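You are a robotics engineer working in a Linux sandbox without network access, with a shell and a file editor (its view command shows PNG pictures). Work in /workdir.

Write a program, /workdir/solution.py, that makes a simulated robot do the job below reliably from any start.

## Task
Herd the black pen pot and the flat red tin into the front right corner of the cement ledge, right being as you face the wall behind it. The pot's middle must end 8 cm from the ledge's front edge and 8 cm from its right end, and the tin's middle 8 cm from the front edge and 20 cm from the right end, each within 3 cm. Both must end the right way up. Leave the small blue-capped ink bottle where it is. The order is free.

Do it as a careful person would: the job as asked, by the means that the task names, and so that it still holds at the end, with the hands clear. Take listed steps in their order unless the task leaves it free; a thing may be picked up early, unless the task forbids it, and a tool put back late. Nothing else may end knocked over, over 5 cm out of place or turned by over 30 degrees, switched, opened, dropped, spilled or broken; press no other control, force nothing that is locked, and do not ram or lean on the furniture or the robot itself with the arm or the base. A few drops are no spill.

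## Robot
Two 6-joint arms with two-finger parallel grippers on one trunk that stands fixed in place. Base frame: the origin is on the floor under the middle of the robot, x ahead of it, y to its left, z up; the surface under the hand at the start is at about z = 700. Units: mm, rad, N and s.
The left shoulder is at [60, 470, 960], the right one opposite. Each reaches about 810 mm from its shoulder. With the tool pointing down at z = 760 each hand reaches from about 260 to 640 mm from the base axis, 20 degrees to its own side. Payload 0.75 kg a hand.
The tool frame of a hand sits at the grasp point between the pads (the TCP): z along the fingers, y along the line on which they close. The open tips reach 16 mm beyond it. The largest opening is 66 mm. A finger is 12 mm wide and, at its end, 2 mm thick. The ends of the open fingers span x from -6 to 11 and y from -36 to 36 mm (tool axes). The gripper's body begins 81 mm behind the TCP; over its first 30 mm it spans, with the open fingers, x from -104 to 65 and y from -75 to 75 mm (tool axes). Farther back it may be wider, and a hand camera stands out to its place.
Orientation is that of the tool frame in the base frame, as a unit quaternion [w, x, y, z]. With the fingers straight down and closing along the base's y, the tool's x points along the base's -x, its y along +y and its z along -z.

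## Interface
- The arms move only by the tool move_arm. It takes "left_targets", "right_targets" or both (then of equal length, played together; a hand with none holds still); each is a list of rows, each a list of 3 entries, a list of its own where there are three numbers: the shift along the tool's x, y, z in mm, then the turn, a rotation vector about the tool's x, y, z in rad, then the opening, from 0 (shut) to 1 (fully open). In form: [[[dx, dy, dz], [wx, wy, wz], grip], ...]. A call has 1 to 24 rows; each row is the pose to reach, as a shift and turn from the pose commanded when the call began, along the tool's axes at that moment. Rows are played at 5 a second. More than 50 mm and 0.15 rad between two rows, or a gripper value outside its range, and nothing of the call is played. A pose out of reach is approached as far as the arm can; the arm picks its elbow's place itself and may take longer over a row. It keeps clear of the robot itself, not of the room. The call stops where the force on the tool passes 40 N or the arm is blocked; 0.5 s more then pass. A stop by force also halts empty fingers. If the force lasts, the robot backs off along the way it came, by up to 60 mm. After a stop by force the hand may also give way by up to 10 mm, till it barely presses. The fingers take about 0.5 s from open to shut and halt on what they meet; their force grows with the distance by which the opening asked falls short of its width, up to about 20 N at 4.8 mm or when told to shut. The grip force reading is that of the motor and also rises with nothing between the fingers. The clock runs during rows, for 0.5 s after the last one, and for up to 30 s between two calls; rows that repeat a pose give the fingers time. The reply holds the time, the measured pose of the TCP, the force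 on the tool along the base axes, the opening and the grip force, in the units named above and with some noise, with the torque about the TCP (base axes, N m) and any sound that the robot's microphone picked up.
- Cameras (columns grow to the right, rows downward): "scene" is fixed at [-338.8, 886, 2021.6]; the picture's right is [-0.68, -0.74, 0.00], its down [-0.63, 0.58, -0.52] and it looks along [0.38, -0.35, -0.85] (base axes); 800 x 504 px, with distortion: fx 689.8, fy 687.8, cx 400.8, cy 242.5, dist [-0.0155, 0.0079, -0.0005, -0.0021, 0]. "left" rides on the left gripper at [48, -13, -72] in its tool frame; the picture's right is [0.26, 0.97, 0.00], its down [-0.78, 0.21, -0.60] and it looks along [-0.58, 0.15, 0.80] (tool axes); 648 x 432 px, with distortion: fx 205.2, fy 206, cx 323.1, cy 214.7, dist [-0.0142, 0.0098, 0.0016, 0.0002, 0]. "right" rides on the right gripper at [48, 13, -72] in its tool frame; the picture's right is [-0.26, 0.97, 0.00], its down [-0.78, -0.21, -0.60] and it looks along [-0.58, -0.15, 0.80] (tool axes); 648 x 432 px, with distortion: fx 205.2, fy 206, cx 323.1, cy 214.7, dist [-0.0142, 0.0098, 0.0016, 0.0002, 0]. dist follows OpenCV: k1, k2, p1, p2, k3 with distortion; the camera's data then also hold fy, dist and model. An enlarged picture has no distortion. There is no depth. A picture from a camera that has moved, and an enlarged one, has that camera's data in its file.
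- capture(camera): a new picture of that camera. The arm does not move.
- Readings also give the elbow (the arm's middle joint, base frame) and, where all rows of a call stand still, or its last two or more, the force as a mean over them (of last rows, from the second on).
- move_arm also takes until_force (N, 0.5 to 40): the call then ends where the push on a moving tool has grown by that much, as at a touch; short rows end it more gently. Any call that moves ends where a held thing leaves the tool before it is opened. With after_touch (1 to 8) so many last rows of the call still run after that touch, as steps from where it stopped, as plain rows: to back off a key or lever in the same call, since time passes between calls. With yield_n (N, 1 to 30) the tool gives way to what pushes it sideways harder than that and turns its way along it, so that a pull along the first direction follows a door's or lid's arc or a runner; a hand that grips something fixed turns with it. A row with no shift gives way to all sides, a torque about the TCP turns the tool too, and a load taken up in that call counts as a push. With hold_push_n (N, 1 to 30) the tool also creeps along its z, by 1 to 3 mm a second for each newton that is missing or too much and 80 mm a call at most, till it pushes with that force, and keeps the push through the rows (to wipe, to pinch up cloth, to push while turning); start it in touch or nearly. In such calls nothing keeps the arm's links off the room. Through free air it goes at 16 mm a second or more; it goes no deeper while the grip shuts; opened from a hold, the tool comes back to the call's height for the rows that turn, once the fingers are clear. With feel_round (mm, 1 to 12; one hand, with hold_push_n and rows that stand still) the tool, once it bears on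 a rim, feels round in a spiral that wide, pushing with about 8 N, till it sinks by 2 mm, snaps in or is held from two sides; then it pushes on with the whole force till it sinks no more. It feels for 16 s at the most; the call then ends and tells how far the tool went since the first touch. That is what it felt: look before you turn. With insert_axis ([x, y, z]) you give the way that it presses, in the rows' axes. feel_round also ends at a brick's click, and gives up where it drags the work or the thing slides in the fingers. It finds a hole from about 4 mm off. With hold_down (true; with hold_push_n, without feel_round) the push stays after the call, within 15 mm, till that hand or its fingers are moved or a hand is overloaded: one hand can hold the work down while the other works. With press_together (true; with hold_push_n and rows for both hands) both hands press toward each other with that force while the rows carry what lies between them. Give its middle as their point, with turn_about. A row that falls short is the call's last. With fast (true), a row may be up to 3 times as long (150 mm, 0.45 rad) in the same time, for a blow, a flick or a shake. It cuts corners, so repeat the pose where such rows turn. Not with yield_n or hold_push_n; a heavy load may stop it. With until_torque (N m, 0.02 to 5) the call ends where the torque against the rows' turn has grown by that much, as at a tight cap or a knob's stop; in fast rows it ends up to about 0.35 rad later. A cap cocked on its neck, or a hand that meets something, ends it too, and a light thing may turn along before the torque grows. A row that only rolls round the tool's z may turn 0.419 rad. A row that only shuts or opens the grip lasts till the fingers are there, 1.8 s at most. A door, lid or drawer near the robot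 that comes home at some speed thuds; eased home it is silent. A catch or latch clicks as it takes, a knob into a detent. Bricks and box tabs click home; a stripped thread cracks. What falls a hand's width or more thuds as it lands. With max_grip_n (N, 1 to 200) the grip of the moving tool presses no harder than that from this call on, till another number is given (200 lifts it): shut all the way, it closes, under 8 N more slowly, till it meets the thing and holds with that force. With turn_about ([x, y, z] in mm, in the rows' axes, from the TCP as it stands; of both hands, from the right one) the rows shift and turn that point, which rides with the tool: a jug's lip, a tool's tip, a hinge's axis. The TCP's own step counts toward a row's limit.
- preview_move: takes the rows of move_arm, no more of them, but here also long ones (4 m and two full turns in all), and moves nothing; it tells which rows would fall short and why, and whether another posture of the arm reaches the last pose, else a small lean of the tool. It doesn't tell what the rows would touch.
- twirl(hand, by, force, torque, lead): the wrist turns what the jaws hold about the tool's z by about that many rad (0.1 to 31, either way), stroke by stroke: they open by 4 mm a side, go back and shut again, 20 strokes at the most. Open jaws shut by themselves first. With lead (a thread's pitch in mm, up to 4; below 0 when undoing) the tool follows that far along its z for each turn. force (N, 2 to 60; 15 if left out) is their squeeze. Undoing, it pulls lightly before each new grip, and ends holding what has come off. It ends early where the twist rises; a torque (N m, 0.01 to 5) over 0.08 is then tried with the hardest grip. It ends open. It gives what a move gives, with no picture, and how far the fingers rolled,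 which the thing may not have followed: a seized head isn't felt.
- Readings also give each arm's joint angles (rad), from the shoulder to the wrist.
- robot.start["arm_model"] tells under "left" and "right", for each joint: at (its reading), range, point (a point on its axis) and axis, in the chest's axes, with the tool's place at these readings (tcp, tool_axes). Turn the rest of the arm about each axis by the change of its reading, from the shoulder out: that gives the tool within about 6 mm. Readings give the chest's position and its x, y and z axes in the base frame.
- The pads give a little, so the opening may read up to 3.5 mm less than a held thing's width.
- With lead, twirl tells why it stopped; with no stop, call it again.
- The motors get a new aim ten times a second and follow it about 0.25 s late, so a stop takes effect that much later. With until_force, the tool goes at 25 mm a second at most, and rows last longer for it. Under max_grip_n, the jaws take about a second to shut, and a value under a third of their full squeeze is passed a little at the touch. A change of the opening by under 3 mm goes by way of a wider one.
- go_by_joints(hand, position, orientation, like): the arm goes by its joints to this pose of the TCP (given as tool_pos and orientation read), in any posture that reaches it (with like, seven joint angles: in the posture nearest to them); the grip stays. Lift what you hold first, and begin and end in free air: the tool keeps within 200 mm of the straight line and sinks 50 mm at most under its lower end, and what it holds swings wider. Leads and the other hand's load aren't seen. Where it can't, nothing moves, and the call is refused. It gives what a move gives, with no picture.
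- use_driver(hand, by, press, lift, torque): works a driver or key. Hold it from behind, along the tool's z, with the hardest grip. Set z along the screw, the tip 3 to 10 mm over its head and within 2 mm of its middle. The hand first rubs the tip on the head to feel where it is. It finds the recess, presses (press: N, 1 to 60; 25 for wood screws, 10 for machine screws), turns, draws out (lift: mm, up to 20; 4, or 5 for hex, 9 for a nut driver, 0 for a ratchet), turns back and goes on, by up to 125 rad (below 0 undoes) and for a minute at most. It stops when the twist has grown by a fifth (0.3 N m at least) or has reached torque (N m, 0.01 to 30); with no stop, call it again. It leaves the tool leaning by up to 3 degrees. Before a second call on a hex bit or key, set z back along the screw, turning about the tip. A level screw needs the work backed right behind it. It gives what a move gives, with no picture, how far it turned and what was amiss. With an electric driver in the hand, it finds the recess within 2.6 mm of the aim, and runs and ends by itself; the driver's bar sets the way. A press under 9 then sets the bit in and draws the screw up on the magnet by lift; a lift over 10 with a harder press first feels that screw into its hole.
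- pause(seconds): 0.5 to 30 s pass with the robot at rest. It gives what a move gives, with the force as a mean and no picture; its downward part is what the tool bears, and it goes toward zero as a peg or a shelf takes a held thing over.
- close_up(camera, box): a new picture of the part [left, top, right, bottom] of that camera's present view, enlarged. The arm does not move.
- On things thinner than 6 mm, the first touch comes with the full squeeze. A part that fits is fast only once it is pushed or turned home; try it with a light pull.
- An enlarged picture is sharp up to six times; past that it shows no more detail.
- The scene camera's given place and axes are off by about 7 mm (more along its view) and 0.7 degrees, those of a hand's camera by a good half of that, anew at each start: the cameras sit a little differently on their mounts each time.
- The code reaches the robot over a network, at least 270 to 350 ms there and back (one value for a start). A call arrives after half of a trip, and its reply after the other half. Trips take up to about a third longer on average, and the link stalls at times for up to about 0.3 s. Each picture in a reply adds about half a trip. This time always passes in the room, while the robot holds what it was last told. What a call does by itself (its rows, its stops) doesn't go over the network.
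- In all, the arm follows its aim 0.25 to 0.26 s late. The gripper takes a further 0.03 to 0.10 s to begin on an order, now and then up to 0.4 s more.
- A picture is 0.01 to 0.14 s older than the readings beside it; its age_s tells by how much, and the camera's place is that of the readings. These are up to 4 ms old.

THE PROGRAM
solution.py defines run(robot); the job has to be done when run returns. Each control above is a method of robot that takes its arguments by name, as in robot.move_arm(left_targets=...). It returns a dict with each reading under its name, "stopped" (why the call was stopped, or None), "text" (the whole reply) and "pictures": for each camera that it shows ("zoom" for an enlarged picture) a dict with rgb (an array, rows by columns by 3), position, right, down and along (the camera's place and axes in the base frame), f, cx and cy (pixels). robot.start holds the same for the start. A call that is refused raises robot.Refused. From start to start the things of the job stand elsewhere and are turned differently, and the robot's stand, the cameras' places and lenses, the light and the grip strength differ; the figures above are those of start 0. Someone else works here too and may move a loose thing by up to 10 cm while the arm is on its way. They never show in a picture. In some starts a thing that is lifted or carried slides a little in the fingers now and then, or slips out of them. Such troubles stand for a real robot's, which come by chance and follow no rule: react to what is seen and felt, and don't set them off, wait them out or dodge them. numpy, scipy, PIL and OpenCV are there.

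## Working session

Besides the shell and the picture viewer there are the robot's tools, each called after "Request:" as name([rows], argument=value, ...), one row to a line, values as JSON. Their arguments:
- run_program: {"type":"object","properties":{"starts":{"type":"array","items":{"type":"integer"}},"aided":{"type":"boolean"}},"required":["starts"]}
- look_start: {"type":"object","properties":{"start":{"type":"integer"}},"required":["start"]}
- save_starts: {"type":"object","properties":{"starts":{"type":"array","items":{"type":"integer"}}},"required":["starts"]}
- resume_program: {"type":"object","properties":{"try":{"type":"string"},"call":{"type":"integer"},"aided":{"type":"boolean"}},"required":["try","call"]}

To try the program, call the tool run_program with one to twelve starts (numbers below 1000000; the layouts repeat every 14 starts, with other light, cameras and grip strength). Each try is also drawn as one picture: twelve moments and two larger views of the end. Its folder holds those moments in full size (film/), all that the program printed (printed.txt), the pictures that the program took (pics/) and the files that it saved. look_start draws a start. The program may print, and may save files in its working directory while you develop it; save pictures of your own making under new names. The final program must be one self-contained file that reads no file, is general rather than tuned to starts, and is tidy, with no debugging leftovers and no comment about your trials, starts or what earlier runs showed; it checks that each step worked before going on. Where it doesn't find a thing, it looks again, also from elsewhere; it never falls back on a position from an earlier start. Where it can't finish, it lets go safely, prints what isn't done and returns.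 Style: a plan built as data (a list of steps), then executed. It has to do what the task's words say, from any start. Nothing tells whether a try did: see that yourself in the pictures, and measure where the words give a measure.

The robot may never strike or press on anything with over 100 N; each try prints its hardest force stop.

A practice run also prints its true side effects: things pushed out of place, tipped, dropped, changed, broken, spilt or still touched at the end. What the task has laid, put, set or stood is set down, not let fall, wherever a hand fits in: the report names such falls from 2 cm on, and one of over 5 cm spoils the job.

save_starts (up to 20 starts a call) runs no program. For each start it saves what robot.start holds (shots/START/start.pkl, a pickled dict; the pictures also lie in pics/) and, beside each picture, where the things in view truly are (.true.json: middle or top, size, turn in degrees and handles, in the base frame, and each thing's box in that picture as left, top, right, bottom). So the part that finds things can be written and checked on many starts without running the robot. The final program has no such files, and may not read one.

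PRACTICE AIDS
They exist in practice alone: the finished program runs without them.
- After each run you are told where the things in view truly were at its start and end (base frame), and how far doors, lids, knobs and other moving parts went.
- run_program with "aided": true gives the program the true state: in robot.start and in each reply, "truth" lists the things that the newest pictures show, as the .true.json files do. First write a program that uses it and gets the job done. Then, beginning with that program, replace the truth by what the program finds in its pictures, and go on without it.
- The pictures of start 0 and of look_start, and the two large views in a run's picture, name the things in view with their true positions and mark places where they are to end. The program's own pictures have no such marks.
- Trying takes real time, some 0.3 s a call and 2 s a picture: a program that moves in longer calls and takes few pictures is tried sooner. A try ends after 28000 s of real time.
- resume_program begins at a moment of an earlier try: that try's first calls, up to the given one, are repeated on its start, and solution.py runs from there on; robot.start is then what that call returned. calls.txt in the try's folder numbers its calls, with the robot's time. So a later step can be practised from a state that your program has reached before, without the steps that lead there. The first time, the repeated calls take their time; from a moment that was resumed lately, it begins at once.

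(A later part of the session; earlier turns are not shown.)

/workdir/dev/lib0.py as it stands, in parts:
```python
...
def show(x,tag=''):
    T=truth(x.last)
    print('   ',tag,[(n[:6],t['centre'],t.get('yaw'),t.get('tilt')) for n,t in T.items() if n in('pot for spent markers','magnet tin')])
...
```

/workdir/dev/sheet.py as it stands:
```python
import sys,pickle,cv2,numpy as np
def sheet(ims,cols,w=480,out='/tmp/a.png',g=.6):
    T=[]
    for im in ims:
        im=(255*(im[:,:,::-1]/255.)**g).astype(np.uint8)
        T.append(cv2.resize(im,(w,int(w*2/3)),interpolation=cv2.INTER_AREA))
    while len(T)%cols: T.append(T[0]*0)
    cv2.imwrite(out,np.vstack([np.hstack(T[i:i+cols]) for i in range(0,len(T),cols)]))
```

View /workdir/runs/021_start105/film.png

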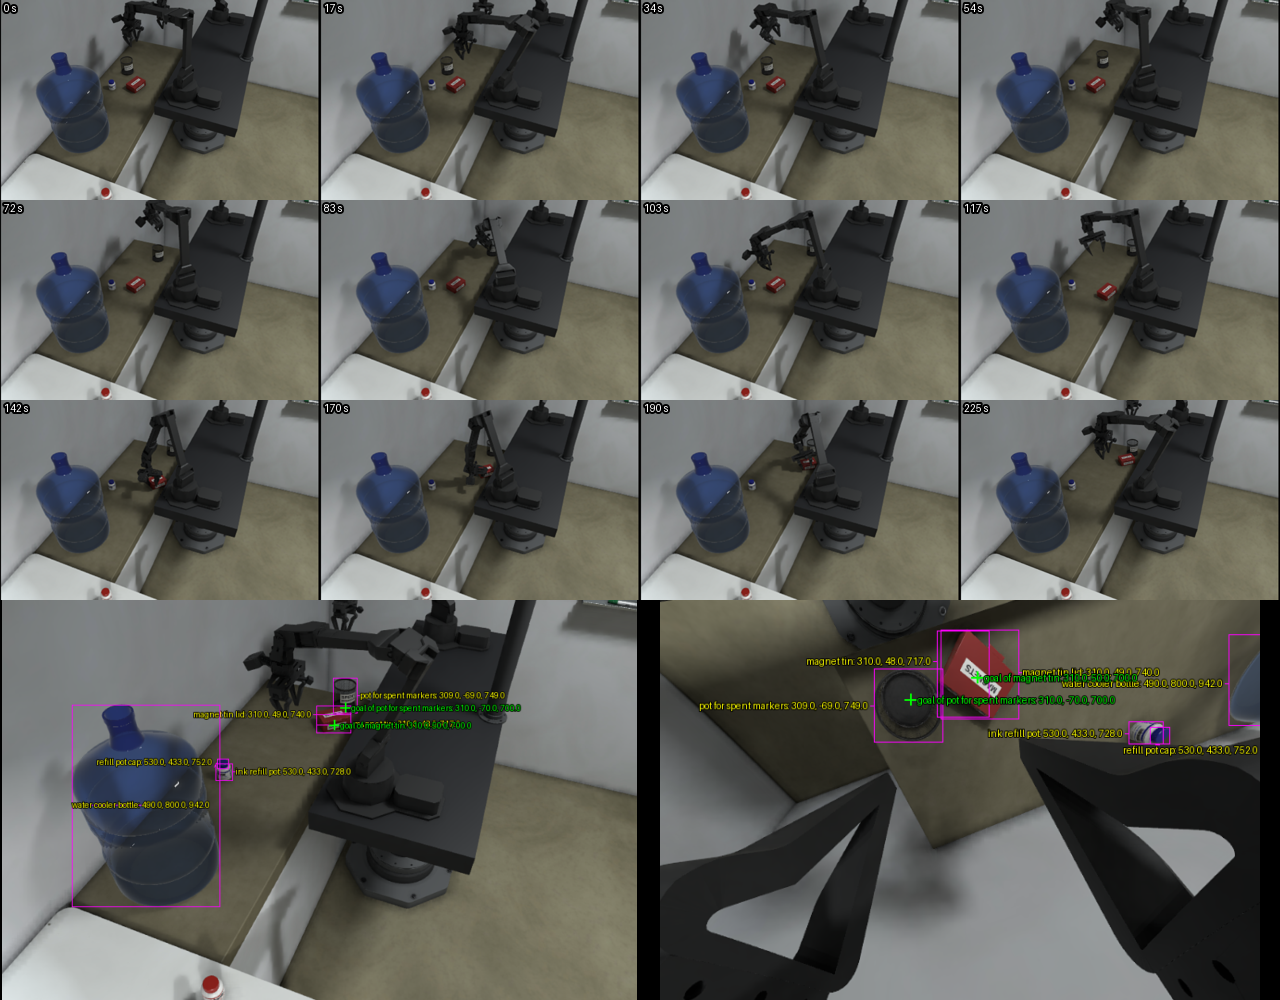

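Request:
run_program(starts=[107,108,109,110,111,112,113])

```text
start 107: the program ran to its end; ended at 116 s after 55 calls; force stops 0; side effects: none; picture: runs/022_start107/film.png
truly, at the start (base frame, mm): pot for spent markers middle [367.0, -40.0, 749.0], turned -82.0 degrees; cement ledge top [444.0, 370.0, 700.0], turned -90.0 degrees; magnet tin middle [283.0, 146.0, 717.0], turned -31.0 degrees; refill pot cap middle [423.0, 220.0, 752.0], turned -90.0 degrees; magnet tin lid middle [284.0, 145.0, 740.0], turned to -0.0 degrees (shut 0.0, open 105.0); ink refill pot middle [423.0, 220.0, 728.0], turned -90.0 degrees
truly, at the end (base frame, mm): pot for spent markers middle [315.0, -115.0, 749.0], turned -80.0 degrees; cement ledge top [444.0, 370.0, 700.0], turned -90.0 degrees; magnet tin middle [311.0, 4.0, 717.0], turned -15.0 degrees; magnet tin lid middle [312.0, 4.0, 740.0], turned to -0.0 degrees (shut 0.0, open 105.0); refill pot cap middle [423.0, 220.0, 752.0], turned -90.0 degrees; ink refill pot middle [423.0, 220.0, 728.0], turned -90.0 degrees; water cooler bottle middle [490.0, 750.0, 942.0], turned -90.0 degrees
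truly, parts that move: magnet tin lid turns from 0 (shut) to 105 (open) degrees: -0 at the start, -0 to -0 on the way, -0 at the end
Done: the pot is 85 mm from the front edge and 83 mm from the right end.
Done: the tin is 80 mm from the front edge and 203 mm from the right end.

start 108: the program ran to its end; ended at 164 s after 80 calls; force stops 0; side effects: none; picture: runs/022_start108/film.png
truly, at the start (base frame, mm): pot for spent markers middle [419.0, -52.0, 749.0], turned -56.0 degrees; cement ledge top [444.0, 320.0, 700.0], turned -90.0 degrees; magnet tin middle [377.0, 209.0, 717.0], turned -175.0 degrees; magnet tin lid middle [376.0, 209.0, 740.0], turned to -0.0 degrees (shut 0.0, open 105.0); refill pot cap middle [530.0, 263.0, 752.0], turned -90.0 degrees; ink refill pot middle [530.0, 263.0, 728.0], turned -90.0 degrees
truly, at the end (base frame, mm): pot for spent markers middle [309.0, -174.0, 749.0], turned -59.0 degrees; cement ledge top [444.0, 320.0, 700.0], turned -90.0 degrees; magnet tin middle [319.0, -58.0, 717.0], turned -155.0 degrees; magnet tin lid middle [318.0, -59.0, 740.0], turned to -0.0 degrees (shut 0.0, open 105.0); water cooler bottle middle [490.0, 700.0, 942.0], turned -90.0 degrees; refill pot cap middle [530.0, 263.0, 752.0], turned -90.0 degrees; ink refill pot middle [530.0, 263.0, 728.0], turned -90.0 degrees
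truly, parts that move: magnet tin lid turns from 0 (shut) to 105 (open) degrees: -0 at the start, -0 to -0 on the way, -0 at the end
Done: the pot is 79 mm from the front edge and 74 mm from the right end.
Done: the tin is 89 mm from the front edge and 192 mm from the right end.

start 109: the program ran to its end; ended at 137 s after 60 calls; force stops 0; side effects: none; picture: runs/022_start109/film.png
truly, at the start (base frame, mm): pot for spent markers middle [396.0, -126.0, 749.0], turned 111.0 degrees; cement ledge top [444.0, 369.0, 700.0], turned -90.0 degrees; magnet tin middle [317.0, 154.0, 717.0], turned -135.0 degrees; refill pot cap middle [417.0, 220.0, 752.0], turned -90.0 degrees; magnet tin lid middle [316.0, 153.0, 740.0], turned to -0.0 degrees (shut 0.0, open 105.0); ink refill pot middle [417.0, 220.0, 728.0], turned -90.0 degrees
truly, at the end (base frame, mm): pot for spent markers middle [313.0, -119.0, 749.0], turned 113.0 degrees; cement ledge top [444.0, 369.0, 700.0], turned -90.0 degrees; magnet tin middle [311.0, 7.0, 717.0], turned -115.0 degrees; magnet tin lid middle [311.0, 6.0, 740.0], turned to -0.0 degrees (shut 0.0, open 105.0); refill pot cap middle [417.0, 220.0, 752.0], turned -90.0 degrees; ink refill pot middle [417.0, 220.0, 728.0], turned -90.0 degrees; water cooler bottle middle [490.0, 750.0, 942.0], turned -90.0 degrees
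truly, parts that move: magnet tin lid turns from 0 (shut) to 105 (open) degrees: -0 at the start, -0 to -0 on the way, -0 at the end
Done: the pot is 81 mm from the front edge and 80 mm from the right end.
Done: the tin is 79 mm from the front edge and 205 mm from the right end.

start 110: the program ran to its end; ended at 205 s after 99 calls; force stops 0; side effects: none; picture: runs/022_start110/film.png
truly, at the start (base frame, mm): pot for spent markers middle [600.0, 148.0, 749.0], turned 15.0 degrees; cement ledge top [494.0, 319.0, 700.0], turned -90.0 degrees; magnet tin middle [375.0, 201.0, 717.0], turned -38.0 degrees; magnet tin lid middle [376.0, 200.0, 740.0], turned to -0.0 degrees (shut 0.0, open 105.0); refill pot cap middle [580.0, 282.0, 752.0], turned -90.0 degrees; ink refill pot middle [580.0, 282.0, 728.0], turned -90.0 degrees
truly, at the end (base frame, mm): pot for spent markers middle [365.0, -168.0, 749.0], turned 11.0 degrees; cement ledge top [494.0, 319.0, 700.0], turned -90.0 degrees; magnet tin middle [363.0, -44.0, 717.0], turned -51.0 degrees; magnet tin lid middle [364.0, -45.0, 740.0], turned to -0.0 degrees (shut 0.0, open 105.0); water cooler bottle middle [540.0, 700.0, 942.0], turned -90.0 degrees; refill pot cap middle [580.0, 282.0, 752.0], turned -90.0 degrees; ink refill pot middle [580.0, 282.0, 728.0], turned -90.0 degrees
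truly, parts that move: magnet tin lid turns from 0 (shut) to 105 (open) degrees: -0 at the start, -0 to -0 on the way, -0 at the end
Done: the pot is 85 mm from the front edge and 81 mm from the right end.
Done: the tin is 82 mm from the front edge and 207 mm from the right end.

start 111: the program ran to its end; ended at 136 s after 66 calls; force stops 0; side effects: none; picture: runs/022_start111/film.png
truly, at the start (base frame, mm): pot for spent markers middle [471.0, -196.0, 749.0], turned -36.0 degrees; cement ledge top [494.0, 319.0, 700.0], turned -90.0 degrees; magnet tin middle [465.0, -41.0, 717.0], turned 46.0 degrees; magnet tin lid middle [466.0, -40.0, 740.0], turned to -0.0 degrees (shut 0.0, open 105.0); refill pot cap middle [580.0, 14.0, 752.0], turned -90.0 degrees; ink refill pot middle [580.0, 14.0, 728.0], turned -90.0 degrees
truly, at the end (base frame, mm): pot for spent markers middle [365.0, -172.0, 749.0], turned -38.0 degrees; cement ledge top [494.0, 319.0, 700.0], turned -90.0 degrees; magnet tin middle [361.0, -47.0, 717.0], turned 49.0 degrees; magnet tin lid middle [362.0, -46.0, 740.0], turned to -0.0 degrees (shut 0.0, open 105.0); refill pot cap middle [580.0, 14.0, 752.0], turned -90.0 degrees; ink refill pot middle [580.0, 14.0, 728.0], turned -90.0 degrees; water cooler bottle middle [540.0, 700.0, 942.0], turned -90.0 degrees
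truly, parts that move: magnet tin lid turns from 0 (shut) to 105 (open) degrees: -0 at the start, -0 to -0 on the way, -0 at the end
The pot is not where it was seen; looking again.
Done: the pot is 85 mm from the front edge and 75 mm from the right end.
Done: the tin is 81 mm from the front edge and 202 mm from the right end.

start 112: the program ran to its end; ended at 138 s after 66 calls; force stops 0; side effects: none; picture: runs/022_start112/film.png
truly, at the start (base frame, mm): pot for spent markers middle [357.0, 99.0, 749.0], turned 174.0 degrees; cement ledge top [444.0, 419.0, 700.0], turned -90.0 degrees; magnet tin middle [326.0, 326.0, 717.0], turned 79.0 degrees; refill pot cap middle [530.0, 403.0, 752.0], turned -90.0 degrees; magnet tin lid middle [326.0, 327.0, 740.0], turned to -0.0 degrees (shut 0.0, open 105.0); ink refill pot middle [530.0, 403.0, 728.0], turned -90.0 degrees; water cooler bottle middle [490.0, 800.0, 942.0], turned -90.0 degrees
truly, at the end (base frame, mm): pot for spent markers middle [306.0, -70.0, 749.0], turned 168.0 degrees; cement ledge top [444.0, 419.0, 700.0], turned -90.0 degrees; magnet tin middle [317.0, 45.0, 717.0], turned 68.0 degrees; magnet tin lid middle [317.0, 46.0, 740.0], turned to -0.0 degrees (shut 0.0, open 105.0); refill pot cap middle [530.0, 403.0, 752.0], turned -90.0 degrees; ink refill pot middle [530.0, 403.0, 728.0], turned -90.0 degrees
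truly, parts that move: magnet tin lid turns from 0 (shut) to 105 (open) degrees: -0 at the start, -0 to -0 on the way, -0 at the end
The pot is not where it was seen; looking again.
Done: the pot is 75 mm from the front edge and 78 mm from the right end.
Done: the tin is 85 mm from the front edge and 194 mm from the right end.

start 113: the program ran to its end; ended at 108 s after 56 calls; force stops 0; side effects: none; picture: runs/022_start113/film.png
truly, at the start (base frame, mm): pot for spent markers middle [380.0, -94.0, 749.0], turned -115.0 degrees; cement ledge top [444.0, 319.0, 700.0], turned -90.0 degrees; magnet tin middle [410.0, 151.0, 717.0], turned 115.0 degrees; magnet tin lid middle [410.0, 152.0, 740.0], turned to -0.0 degrees (shut 0.0, open 105.0); refill pot cap middle [568.0, 170.0, 752.0], turned -90.0 degrees; ink refill pot middle [568.0, 170.0, 728.0], turned -90.0 degrees
truly, at the end (base frame, mm): pot for spent markers middle [312.0, -168.0, 749.0], turned -116.0 degrees; cement ledge top [444.0, 319.0, 700.0], turned -90.0 degrees; magnet tin middle [302.0, -45.0, 717.0], turned 78.0 degrees; magnet tin lid middle [303.0, -44.0, 740.0], turned to -0.0 degrees (shut 0.0, open 105.0); water cooler bottle middle [490.0, 700.0, 942.0], turned -90.0 degrees; refill pot cap middle [568.0, 170.0, 752.0], turned -90.0 degrees
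truly, parts that move: magnet tin lid turns from 0 (shut) to 105 (open) degrees: -0 at the start, -0 to -0 on the way, -0 at the end
The pot is not where it was seen; looking again.
Done: the pot is 82 mm from the front edge and 79 mm from the right end.
Done: the tin is 70 mm from the front edge and 204 mm from the right end.
```

```bash
cd /workdir && python3 - <<'E'
import sys,cv2,glob; sys.path.insert(0,'dev')
from sheet import sheet
fs=sorted(glob.glob('runs/021_start101/pics/*.png'))[3:23]
ims=[]
for f in fs:
    im=cv2.imread(f)[:,:,::-1].copy(); cv2.putText(im,f.split('/')[-1][:-4],(5,420),0,1.5,(255,255,0),3); ims.append(im)
sheet(ims,5,300,'pics/show.png',.6)
E
```

```text
(no output)
```

View /workdir/pics/show.png

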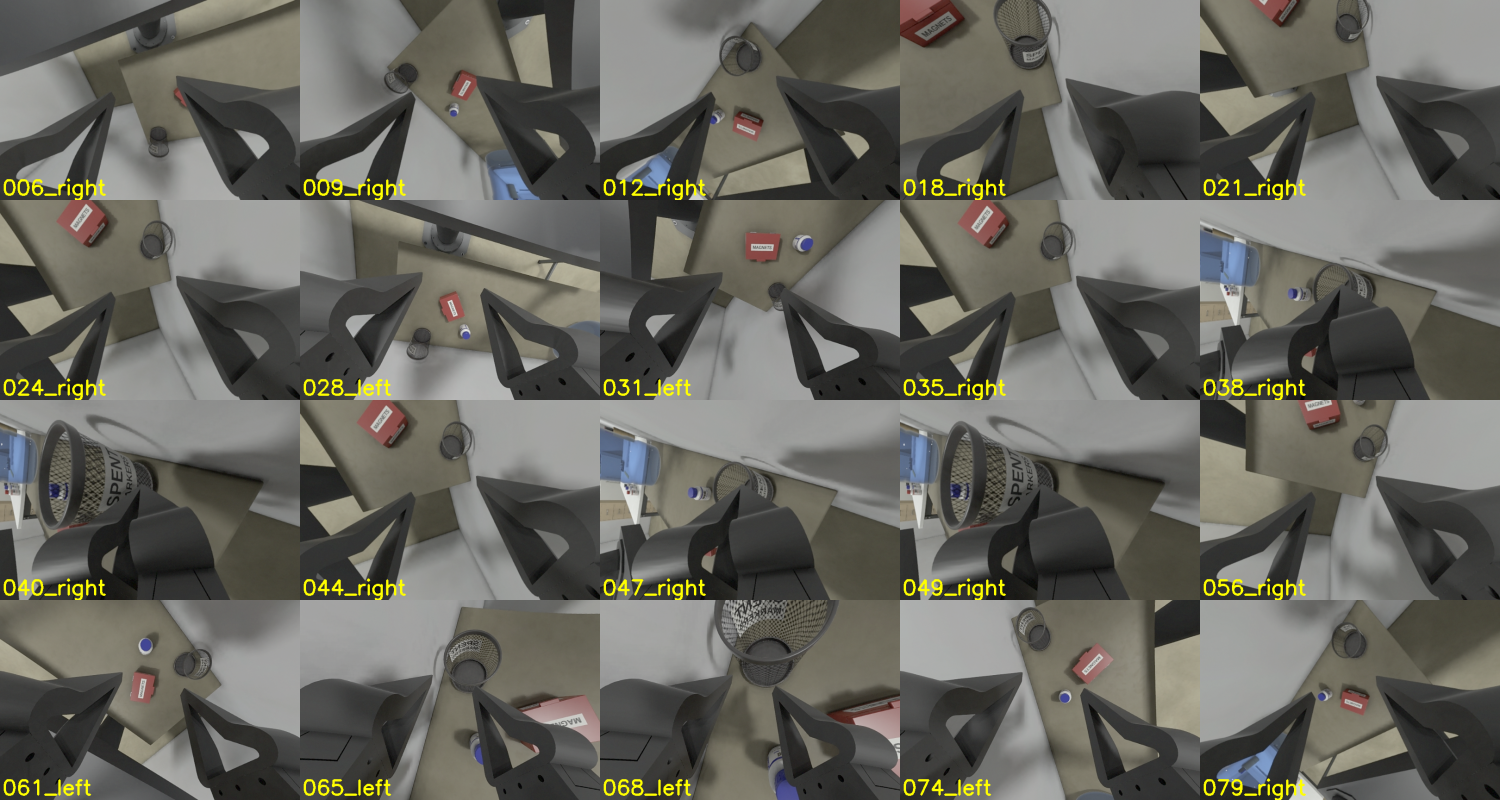

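Request:
run_program(starts=[2103,3307,4411,5518,6621,7729,8832,9943,10057,11162,12279,13384])

```text
start 2103: the program ran to its end; ended at 196 s after 86 calls; force stops 0; side effects: none; picture: runs/023_start2103/film.png
truly, at the start (base frame, mm): pot for spent markers middle [594.0, -80.0, 749.0], turned -65.0 degrees; cement ledge top [444.0, 420.0, 700.0], turned -90.0 degrees; magnet tin middle [424.0, 87.0, 717.0], turned -57.0 degrees; magnet tin lid middle [425.0, 86.0, 740.0], turned to -0.0 degrees (shut 0.0, open 105.0); refill pot cap middle [530.0, 171.0, 752.0], turned -90.0 degrees; ink refill pot middle [530.0, 171.0, 728.0], turned -90.0 degrees
truly, at the end (base frame, mm): pot for spent markers middle [321.0, -67.0, 749.0], turned -54.0 degrees; cement ledge top [444.0, 420.0, 700.0], turned -90.0 degrees; magnet tin middle [311.0, 53.0, 717.0], turned -55.0 degrees; magnet tin lid middle [311.0, 52.0, 740.0], turned to -0.0 degrees (shut 0.0, open 105.0); refill pot cap middle [530.0, 171.0, 752.0], turned -90.0 degrees; ink refill pot middle [530.0, 171.0, 728.0], turned -90.0 degrees; water cooler bottle middle [490.0, 800.0, 942.0], turned -90.0 degrees
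truly, parts that move: magnet tin lid turns from 0 (shut) to 105 (open) degrees: -0 at the start, -0 to -0 on the way, -0 at the end
Done: the pot is 92 mm from the front edge and 81 mm from the right end.
Done: the tin is 80 mm from the front edge and 204 mm from the right end.

start 3307: the program ran to its end; ended at 189 s after 82 calls; force stops 0; side effects: none; picture: runs/023_start3307/film.png
truly, at the start (base frame, mm): pot for spent markers middle [594.0, -80.0, 749.0], turned -65.0 degrees; cement ledge top [444.0, 419.0, 700.0], turned -90.0 degrees; magnet tin middle [424.0, 87.0, 717.0], turned -57.0 degrees; magnet tin lid middle [425.0, 86.0, 740.0], turned to -0.0 degrees (shut 0.0, open 105.0); refill pot cap middle [530.0, 171.0, 752.0], turned -90.0 degrees; ink refill pot middle [530.0, 171.0, 728.0], turned -90.0 degrees
truly, at the end (base frame, mm): pot for spent markers middle [316.0, -64.0, 749.0], turned -70.0 degrees; cement ledge top [444.0, 419.0, 700.0], turned -90.0 degrees; magnet tin middle [312.0, 54.0, 717.0], turned -60.0 degrees; magnet tin lid middle [313.0, 53.0, 740.0], turned to -0.0 degrees (shut 0.0, open 105.0); refill pot cap middle [530.0, 171.0, 752.0], turned -90.0 degrees; ink refill pot middle [530.0, 171.0, 728.0], turned -90.0 degrees; water cooler bottle middle [490.0, 800.0, 942.0], turned -90.0 degrees
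truly, parts that move: magnet tin lid turns from 0 (shut) to 105 (open) degrees: -0 at the start, -0 to -0 on the way, -0 at the end
The pot is not where it was seen; looking again.
Done: the pot is 86 mm from the front edge and 84 mm from the right end.
Done: the tin is 81 mm from the front edge and 205 mm from the right end.

start 4411: the program ran to its end; ended at 115 s after 58 calls; force stops 0; side effects: none; picture: runs/023_start4411/film.png
truly, at the start (base frame, mm): pot for spent markers middle [380.0, -94.0, 749.0], turned -115.0 degrees; cement ledge top [444.0, 320.0, 700.0], turned -90.0 degrees; magnet tin middle [410.0, 151.0, 717.0], turned 115.0 degrees; magnet tin lid middle [409.0, 152.0, 740.0], turned to -0.0 degrees (shut 0.0, open 105.0); refill pot cap middle [568.0, 170.0, 752.0], turned -90.0 degrees; ink refill pot middle [568.0, 170.0, 728.0], turned -90.0 degrees
truly, at the end (base frame, mm): pot for spent markers middle [315.0, -169.0, 749.0], turned -120.0 degrees; cement ledge top [444.0, 320.0, 700.0], turned -90.0 degrees; magnet tin middle [304.0, -47.0, 717.0], turned 81.0 degrees; magnet tin lid middle [304.0, -46.0, 740.0], turned to -0.0 degrees (shut 0.0, open 105.0); water cooler bottle middle [490.0, 700.0, 942.0], turned -90.0 degrees; refill pot cap middle [568.0, 170.0, 752.0], turned -90.0 degrees
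truly, parts that move: magnet tin lid turns from 0 (shut) to 105 (open) degrees: -0 at the start, -0 to -0 on the way, -0 at the end
The pot is not where it was seen; looking again.
Done: the pot is 84 mm from the front edge and 79 mm from the right end.
Done: the tin is 72 mm from the front edge and 203 mm from the right end.

start 5518: the program ran to its end; ended at 151 s after 72 calls; force stops 0; side effects: none; picture: runs/023_start5518/film.png
truly, at the start (base frame, mm): pot for spent markers middle [516.0, -58.0, 749.0], turned -45.0 degrees; cement ledge top [444.0, 370.0, 700.0], turned -90.0 degrees; magnet tin middle [421.0, 102.0, 717.0], turned 55.0 degrees; magnet tin lid middle [422.0, 103.0, 740.0], turned to -0.0 degrees (shut 0.0, open 105.0); refill pot cap middle [530.0, 189.0, 752.0], turned -90.0 degrees; ink refill pot middle [530.0, 189.0, 728.0], turned -90.0 degrees
truly, at the end (base frame, mm): pot for spent markers middle [320.0, -117.0, 749.0], turned -45.0 degrees; cement ledge top [444.0, 370.0, 700.0], turned -90.0 degrees; magnet tin middle [313.0, 4.0, 717.0], turned 43.0 degrees; magnet tin lid middle [314.0, 5.0, 740.0], turned to -0.0 degrees (shut 0.0, open 105.0); water cooler bottle middle [490.0, 750.0, 942.0], turned -90.0 degrees; refill pot cap middle [530.0, 189.0, 752.0], turned -90.0 degrees; ink refill pot middle [530.0, 189.0, 728.0], turned -90.0 degrees
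truly, parts that move: magnet tin lid turns from 0 (shut) to 105 (open) degrees: -0 at the start, -0 to -0 on the way, -0 at the end
Done: the pot is 89 mm from the front edge and 82 mm from the right end.
Done: the tin is 82 mm from the front edge and 204 mm from the right end.

start 6621: the program ran to its end; ended at 114 s after 56 calls; force stops 0; side effects: none; picture: runs/023_start6621/film.png
truly, at the start (base frame, mm): pot for spent markers middle [471.0, -196.0, 749.0], turned -36.0 degrees; cement ledge top [494.0, 319.0, 700.0], turned -90.0 degrees; magnet tin middle [465.0, -41.0, 717.0], turned 46.0 degrees; magnet tin lid middle [466.0, -40.0, 740.0], turned to -0.0 degrees (shut 0.0, open 105.0); refill pot cap middle [580.0, 14.0, 752.0], turned -90.0 degrees; ink refill pot middle [580.0, 14.0, 728.0], turned -90.0 degrees
truly, at the end (base frame, mm): pot for spent markers middle [363.0, -168.0, 749.0], turned -35.0 degrees; cement ledge top [494.0, 319.0, 700.0], turned -90.0 degrees; magnet tin middle [363.0, -45.0, 717.0], turned 53.0 degrees; magnet tin lid middle [363.0, -44.0, 740.0], turned to -0.0 degrees (shut 0.0, open 105.0); refill pot cap middle [580.0, 14.0, 752.0], turned -90.0 degrees; ink refill pot middle [580.0, 14.0, 728.0], turned -90.0 degrees; water cooler bottle middle [540.0, 700.0, 942.0], turned -90.0 degrees
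truly, parts that move: magnet tin lid turns from 0 (shut) to 105 (open) degrees: -0 at the start, -0 to -0 on the way, -0 at the end
Done: the pot is 83 mm from the front edge and 79 mm from the right end.
Done: the tin is 82 mm from the front edge and 203 mm from the right end.

start 7729: the program ran to its end; ended at 105 s after 51 calls; force stops 0; side effects: none; picture: runs/023_start7729/film.png
truly, at the start (base frame, mm): pot for spent markers middle [380.0, -94.0, 749.0], turned -115.0 degrees; cement ledge top [444.0, 319.0, 700.0], turned -90.0 degrees; magnet tin middle [410.0, 151.0, 717.0], turned 115.0 degrees; magnet tin lid middle [410.0, 152.0, 740.0], turned to -0.0 degrees (shut 0.0, open 105.0); refill pot cap middle [568.0, 170.0, 752.0], turned -90.0 degrees; ink refill pot middle [568.0, 170.0, 728.0], turned -90.0 degrees
truly, at the end (base frame, mm): pot for spent markers middle [319.0, -159.0, 749.0], turned -112.0 degrees; cement ledge top [444.0, 319.0, 700.0], turned -90.0 degrees; magnet tin middle [305.0, -44.0, 717.0], turned 77.0 degrees; magnet tin lid middle [305.0, -43.0, 740.0], turned to -0.0 degrees (shut 0.0, open 105.0); water cooler bottle middle [490.0, 700.0, 942.0], turned -90.0 degrees; refill pot cap middle [568.0, 170.0, 752.0], turned -90.0 degrees
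truly, parts that move: magnet tin lid turns from 0 (shut) to 105 (open) degrees: -0 at the start, -0 to -0 on the way, -0 at the end
Done: the pot is 88 mm from the front edge and 89 mm from the right end.
Done: the tin is 72 mm from the front edge and 205 mm from the right end.

start 8832: the program ran to its end; ended at 210 s after 99 calls; force stops 0; side effects: none; picture: runs/023_start8832/film.png
truly, at the start (base frame, mm): pot for spent markers middle [600.0, 148.0, 749.0], turned 15.0 degrees; cement ledge top [494.0, 319.0, 700.0], turned -90.0 degrees; magnet tin middle [375.0, 201.0, 717.0], turned -38.0 degrees; magnet tin lid middle [376.0, 200.0, 740.0], turned to -0.0 degrees (shut 0.0, open 105.0); refill pot cap middle [580.0, 282.0, 752.0], turned -90.0 degrees; ink refill pot middle [580.0, 282.0, 728.0], turned -90.0 degrees
truly, at the end (base frame, mm): pot for spent markers middle [374.0, -169.0, 749.0], turned 18.0 degrees; cement ledge top [494.0, 319.0, 700.0], turned -90.0 degrees; magnet tin middle [356.0, -44.0, 717.0], turned -58.0 degrees; magnet tin lid middle [357.0, -45.0, 740.0], turned to -0.0 degrees (shut 0.0, open 105.0); water cooler bottle middle [540.0, 700.0, 942.0], turned -90.0 degrees; refill pot cap middle [580.0, 282.0, 752.0], turned -90.0 degrees; ink refill pot middle [580.0, 282.0, 728.0], turned -90.0 degrees
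truly, parts that move: magnet tin lid turns from 0 (shut) to 105 (open) degrees: -0 at the start, -0 to -0 on the way, -0 at the end
Done: the pot is 94 mm from the front edge and 80 mm from the right end.
Done: the tin is 76 mm from the front edge and 205 mm from the right end.

start 9943: the program ran to its end; ended at 189 s after 86 calls; force stops 0; side effects: none; picture: runs/023_start9943/film.png
truly, at the start (base frame, mm): pot for spent markers middle [594.0, -80.0, 749.0], turned -65.0 degrees; cement ledge top [444.0, 419.0, 700.0], turned -90.0 degrees; magnet tin middle [424.0, 87.0, 717.0], turned -57.0 degrees; magnet tin lid middle [425.0, 86.0, 740.0], turned to -0.0 degrees (shut 0.0, open 105.0); refill pot cap middle [530.0, 171.0, 752.0], turned -90.0 degrees; ink refill pot middle [530.0, 171.0, 728.0], turned -90.0 degrees
truly, at the end (base frame, mm): pot for spent markers middle [315.0, -71.0, 749.0], turned -49.0 degrees; cement ledge top [444.0, 419.0, 700.0], turned -90.0 degrees; magnet tin middle [312.0, 52.0, 717.0], turned -52.0 degrees; magnet tin lid middle [313.0, 51.0, 740.0], turned to -0.0 degrees (shut 0.0, open 105.0); refill pot cap middle [530.0, 171.0, 752.0], turned -90.0 degrees; ink refill pot middle [530.0, 171.0, 728.0], turned -90.0 degrees; water cooler bottle middle [490.0, 800.0, 942.0], turned -90.0 degrees
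truly, parts that move: magnet tin lid turns from 0 (shut) to 105 (open) degrees: -0 at the start, -0 to -0 on the way, -0 at the end
Done: the pot is 85 mm from the front edge and 77 mm from the right end.
Done: the tin is 81 mm from the front edge and 202 mm from the right end.

start 10057: the program ran to its end; ended at 137 s after 67 calls; force stops 0; side effects: none; picture: runs/023_start10057/film.png
truly, at the start (base frame, mm): pot for spent markers middle [577.0, 146.0, 749.0], turned 2.0 degrees; cement ledge top [444.0, 419.0, 700.0], turned -90.0 degrees; magnet tin middle [425.0, 198.0, 717.0], turned 49.0 degrees; refill pot cap middle [584.0, 270.0, 752.0], turned -90.0 degrees; ink refill pot middle [584.0, 270.0, 728.0], turned -90.0 degrees; magnet tin lid middle [426.0, 199.0, 740.0], turned to -0.0 degrees (shut 0.0, open 105.0)
truly, at the end (base frame, mm): pot for spent markers middle [318.0, -67.0, 749.0], turned 0.0 degrees; cement ledge top [444.0, 419.0, 700.0], turned -90.0 degrees; magnet tin middle [307.0, 50.0, 717.0], turned 65.0 degrees; magnet tin lid middle [307.0, 51.0, 740.0], turned to -0.0 degrees (shut 0.0, open 105.0); refill pot cap middle [584.0, 270.0, 752.0], turned -90.0 degrees; ink refill pot middle [584.0, 270.0, 728.0], turned -90.0 degrees; water cooler bottle middle [490.0, 800.0, 942.0], turned -90.0 degrees
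truly, parts that move: magnet tin lid turns from 0 (shut) to 105 (open) degrees: -0 at the start, -0 to -0 on the way, -0 at the end
Done: the pot is 88 mm from the front edge and 82 mm from the right end.
Done: the tin is 75 mm from the front edge and 200 mm from the right end.

start 11162: the program ran to its end; ended at 111 s after 56 calls; force stops 0; side effects: none; picture: runs/023_start11162/film.png
truly, at the start (base frame, mm): pot for spent markers middle [449.0, -60.0, 749.0], turned 87.0 degrees; cement ledge top [494.0, 419.0, 700.0], turned -90.0 degrees; magnet tin middle [427.0, 224.0, 717.0], turned 79.0 degrees; magnet tin lid middle [427.0, 225.0, 740.0], turned to -0.0 degrees (shut 0.0, open 105.0); refill pot cap middle [525.0, 270.0, 752.0], turned -90.0 degrees; ink refill pot middle [525.0, 270.0, 728.0], turned -90.0 degrees
truly, at the end (base frame, mm): pot for spent markers middle [361.0, -69.0, 749.0], turned 86.0 degrees; cement ledge top [494.0, 419.0, 700.0], turned -90.0 degrees; magnet tin middle [354.0, 59.0, 717.0], turned 85.0 degrees; magnet tin lid middle [354.0, 60.0, 740.0], turned to -0.0 degrees (shut 0.0, open 105.0); refill pot cap middle [525.0, 270.0, 752.0], turned -90.0 degrees; ink refill pot middle [525.0, 270.0, 728.0], turned -90.0 degrees
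truly, parts that move: magnet tin lid turns from 0 (shut) to 105 (open) degrees: -0 at the start, -0 to -0 on the way, -0 at the end
The pot is not where it was seen; looking again.
Done: the pot is 81 mm from the front edge and 80 mm from the right end.
Done: the tin is 74 mm from the front edge and 209 mm from the right end.

start 12279: the program ran to its end; ended at 103 s after 51 calls; force stops 0; side effects: none; picture: runs/023_start12279/film.png
truly, at the start (base frame, mm): pot for spent markers middle [380.0, -94.0, 749.0], turned -115.0 degrees; cement ledge top [444.0, 320.0, 700.0], turned -90.0 degrees; magnet tin middle [410.0, 151.0, 717.0], turned 115.0 degrees; magnet tin lid middle [409.0, 152.0, 740.0], turned to -0.0 degrees (shut 0.0, open 105.0); refill pot cap middle [568.0, 170.0, 752.0], turned -90.0 degrees; ink refill pot middle [568.0, 170.0, 728.0], turned -90.0 degrees
truly, at the end (base frame, mm): pot for spent markers middle [319.0, -161.0, 749.0], turned -112.0 degrees; cement ledge top [444.0, 320.0, 700.0], turned -90.0 degrees; magnet tin middle [301.0, -48.0, 717.0], turned 80.0 degrees; magnet tin lid middle [301.0, -46.0, 740.0], turned to -0.0 degrees (shut 0.0, open 105.0); water cooler bottle middle [490.0, 700.0, 942.0], turned -90.0 degrees; refill pot cap middle [568.0, 170.0, 752.0], turned -90.0 degrees
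truly, parts that move: magnet tin lid turns from 0 (shut) to 105 (open) degrees: -0 at the start, -0 to -0 on the way, -0 at the end
Done: the pot is 88 mm from the front edge and 87 mm from the right end.
Done: the tin is 68 mm from the front edge and 202 mm from the right end.

start 13384: the program ran to its end; ended at 145 s after 71 calls; force stops 0; side effects: none; picture: runs/023_start13384/film.png
truly, at the start (base frame, mm): pot for spent markers middle [357.0, 99.0, 749.0], turned 174.0 degrees; cement ledge top [444.0, 419.0, 700.0], turned -90.0 degrees; magnet tin middle [326.0, 326.0, 717.0], turned 79.0 degrees; magnet tin lid middle [326.0, 327.0, 740.0], turned to -0.0 degrees (shut 0.0, open 105.0); refill pot cap middle [530.0, 403.0, 752.0], turned -90.0 degrees; ink refill pot middle [530.0, 403.0, 728.0], turned -90.0 degrees
truly, at the end (base frame, mm): pot for spent markers middle [312.0, -68.0, 749.0], turned 177.0 degrees; cement ledge top [444.0, 419.0, 700.0], turned -90.0 degrees; magnet tin middle [316.0, 49.0, 717.0], turned 71.0 degrees; magnet tin lid middle [316.0, 50.0, 740.0], turned to -0.0 degrees (shut 0.0, open 105.0); refill pot cap middle [530.0, 403.0, 752.0], turned -90.0 degrees; ink refill pot middle [530.0, 403.0, 728.0], turned -90.0 degrees
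truly, parts that move: magnet tin lid turns from 0 (shut) to 105 (open) degrees: -0 at the start, -0 to -0 on the way, -0 at the end
Done: the pot is 81 mm from the front edge and 80 mm from the right end.
Done: the tin is 84 mm from the front edge and 198 mm from the right end.
```

```bash
cd /workdir && cmp solution.py runs/023_start13384/solution.py && cmp solution.py runs/021_start100/solution.py && echo "same file as tested"; grep -n -i -E "truth|open\(|pickle|debug|DEV" solution.py | grep -v deviation; grep -E "^(import|from)" solution.py; grep -l "not where it was seen" runs/02[123]_*/printed.txt | wc -l; grep -h -E "stopped|refused|fell short|Not done" runs/02[123]_*/printed.txt | wc -l
```

```text
same file as tested
import heapq
import itertools
from collections import namedtuple
import cv2
import numpy as np
from scipy.spatial.transform import Rotation
9
0
```

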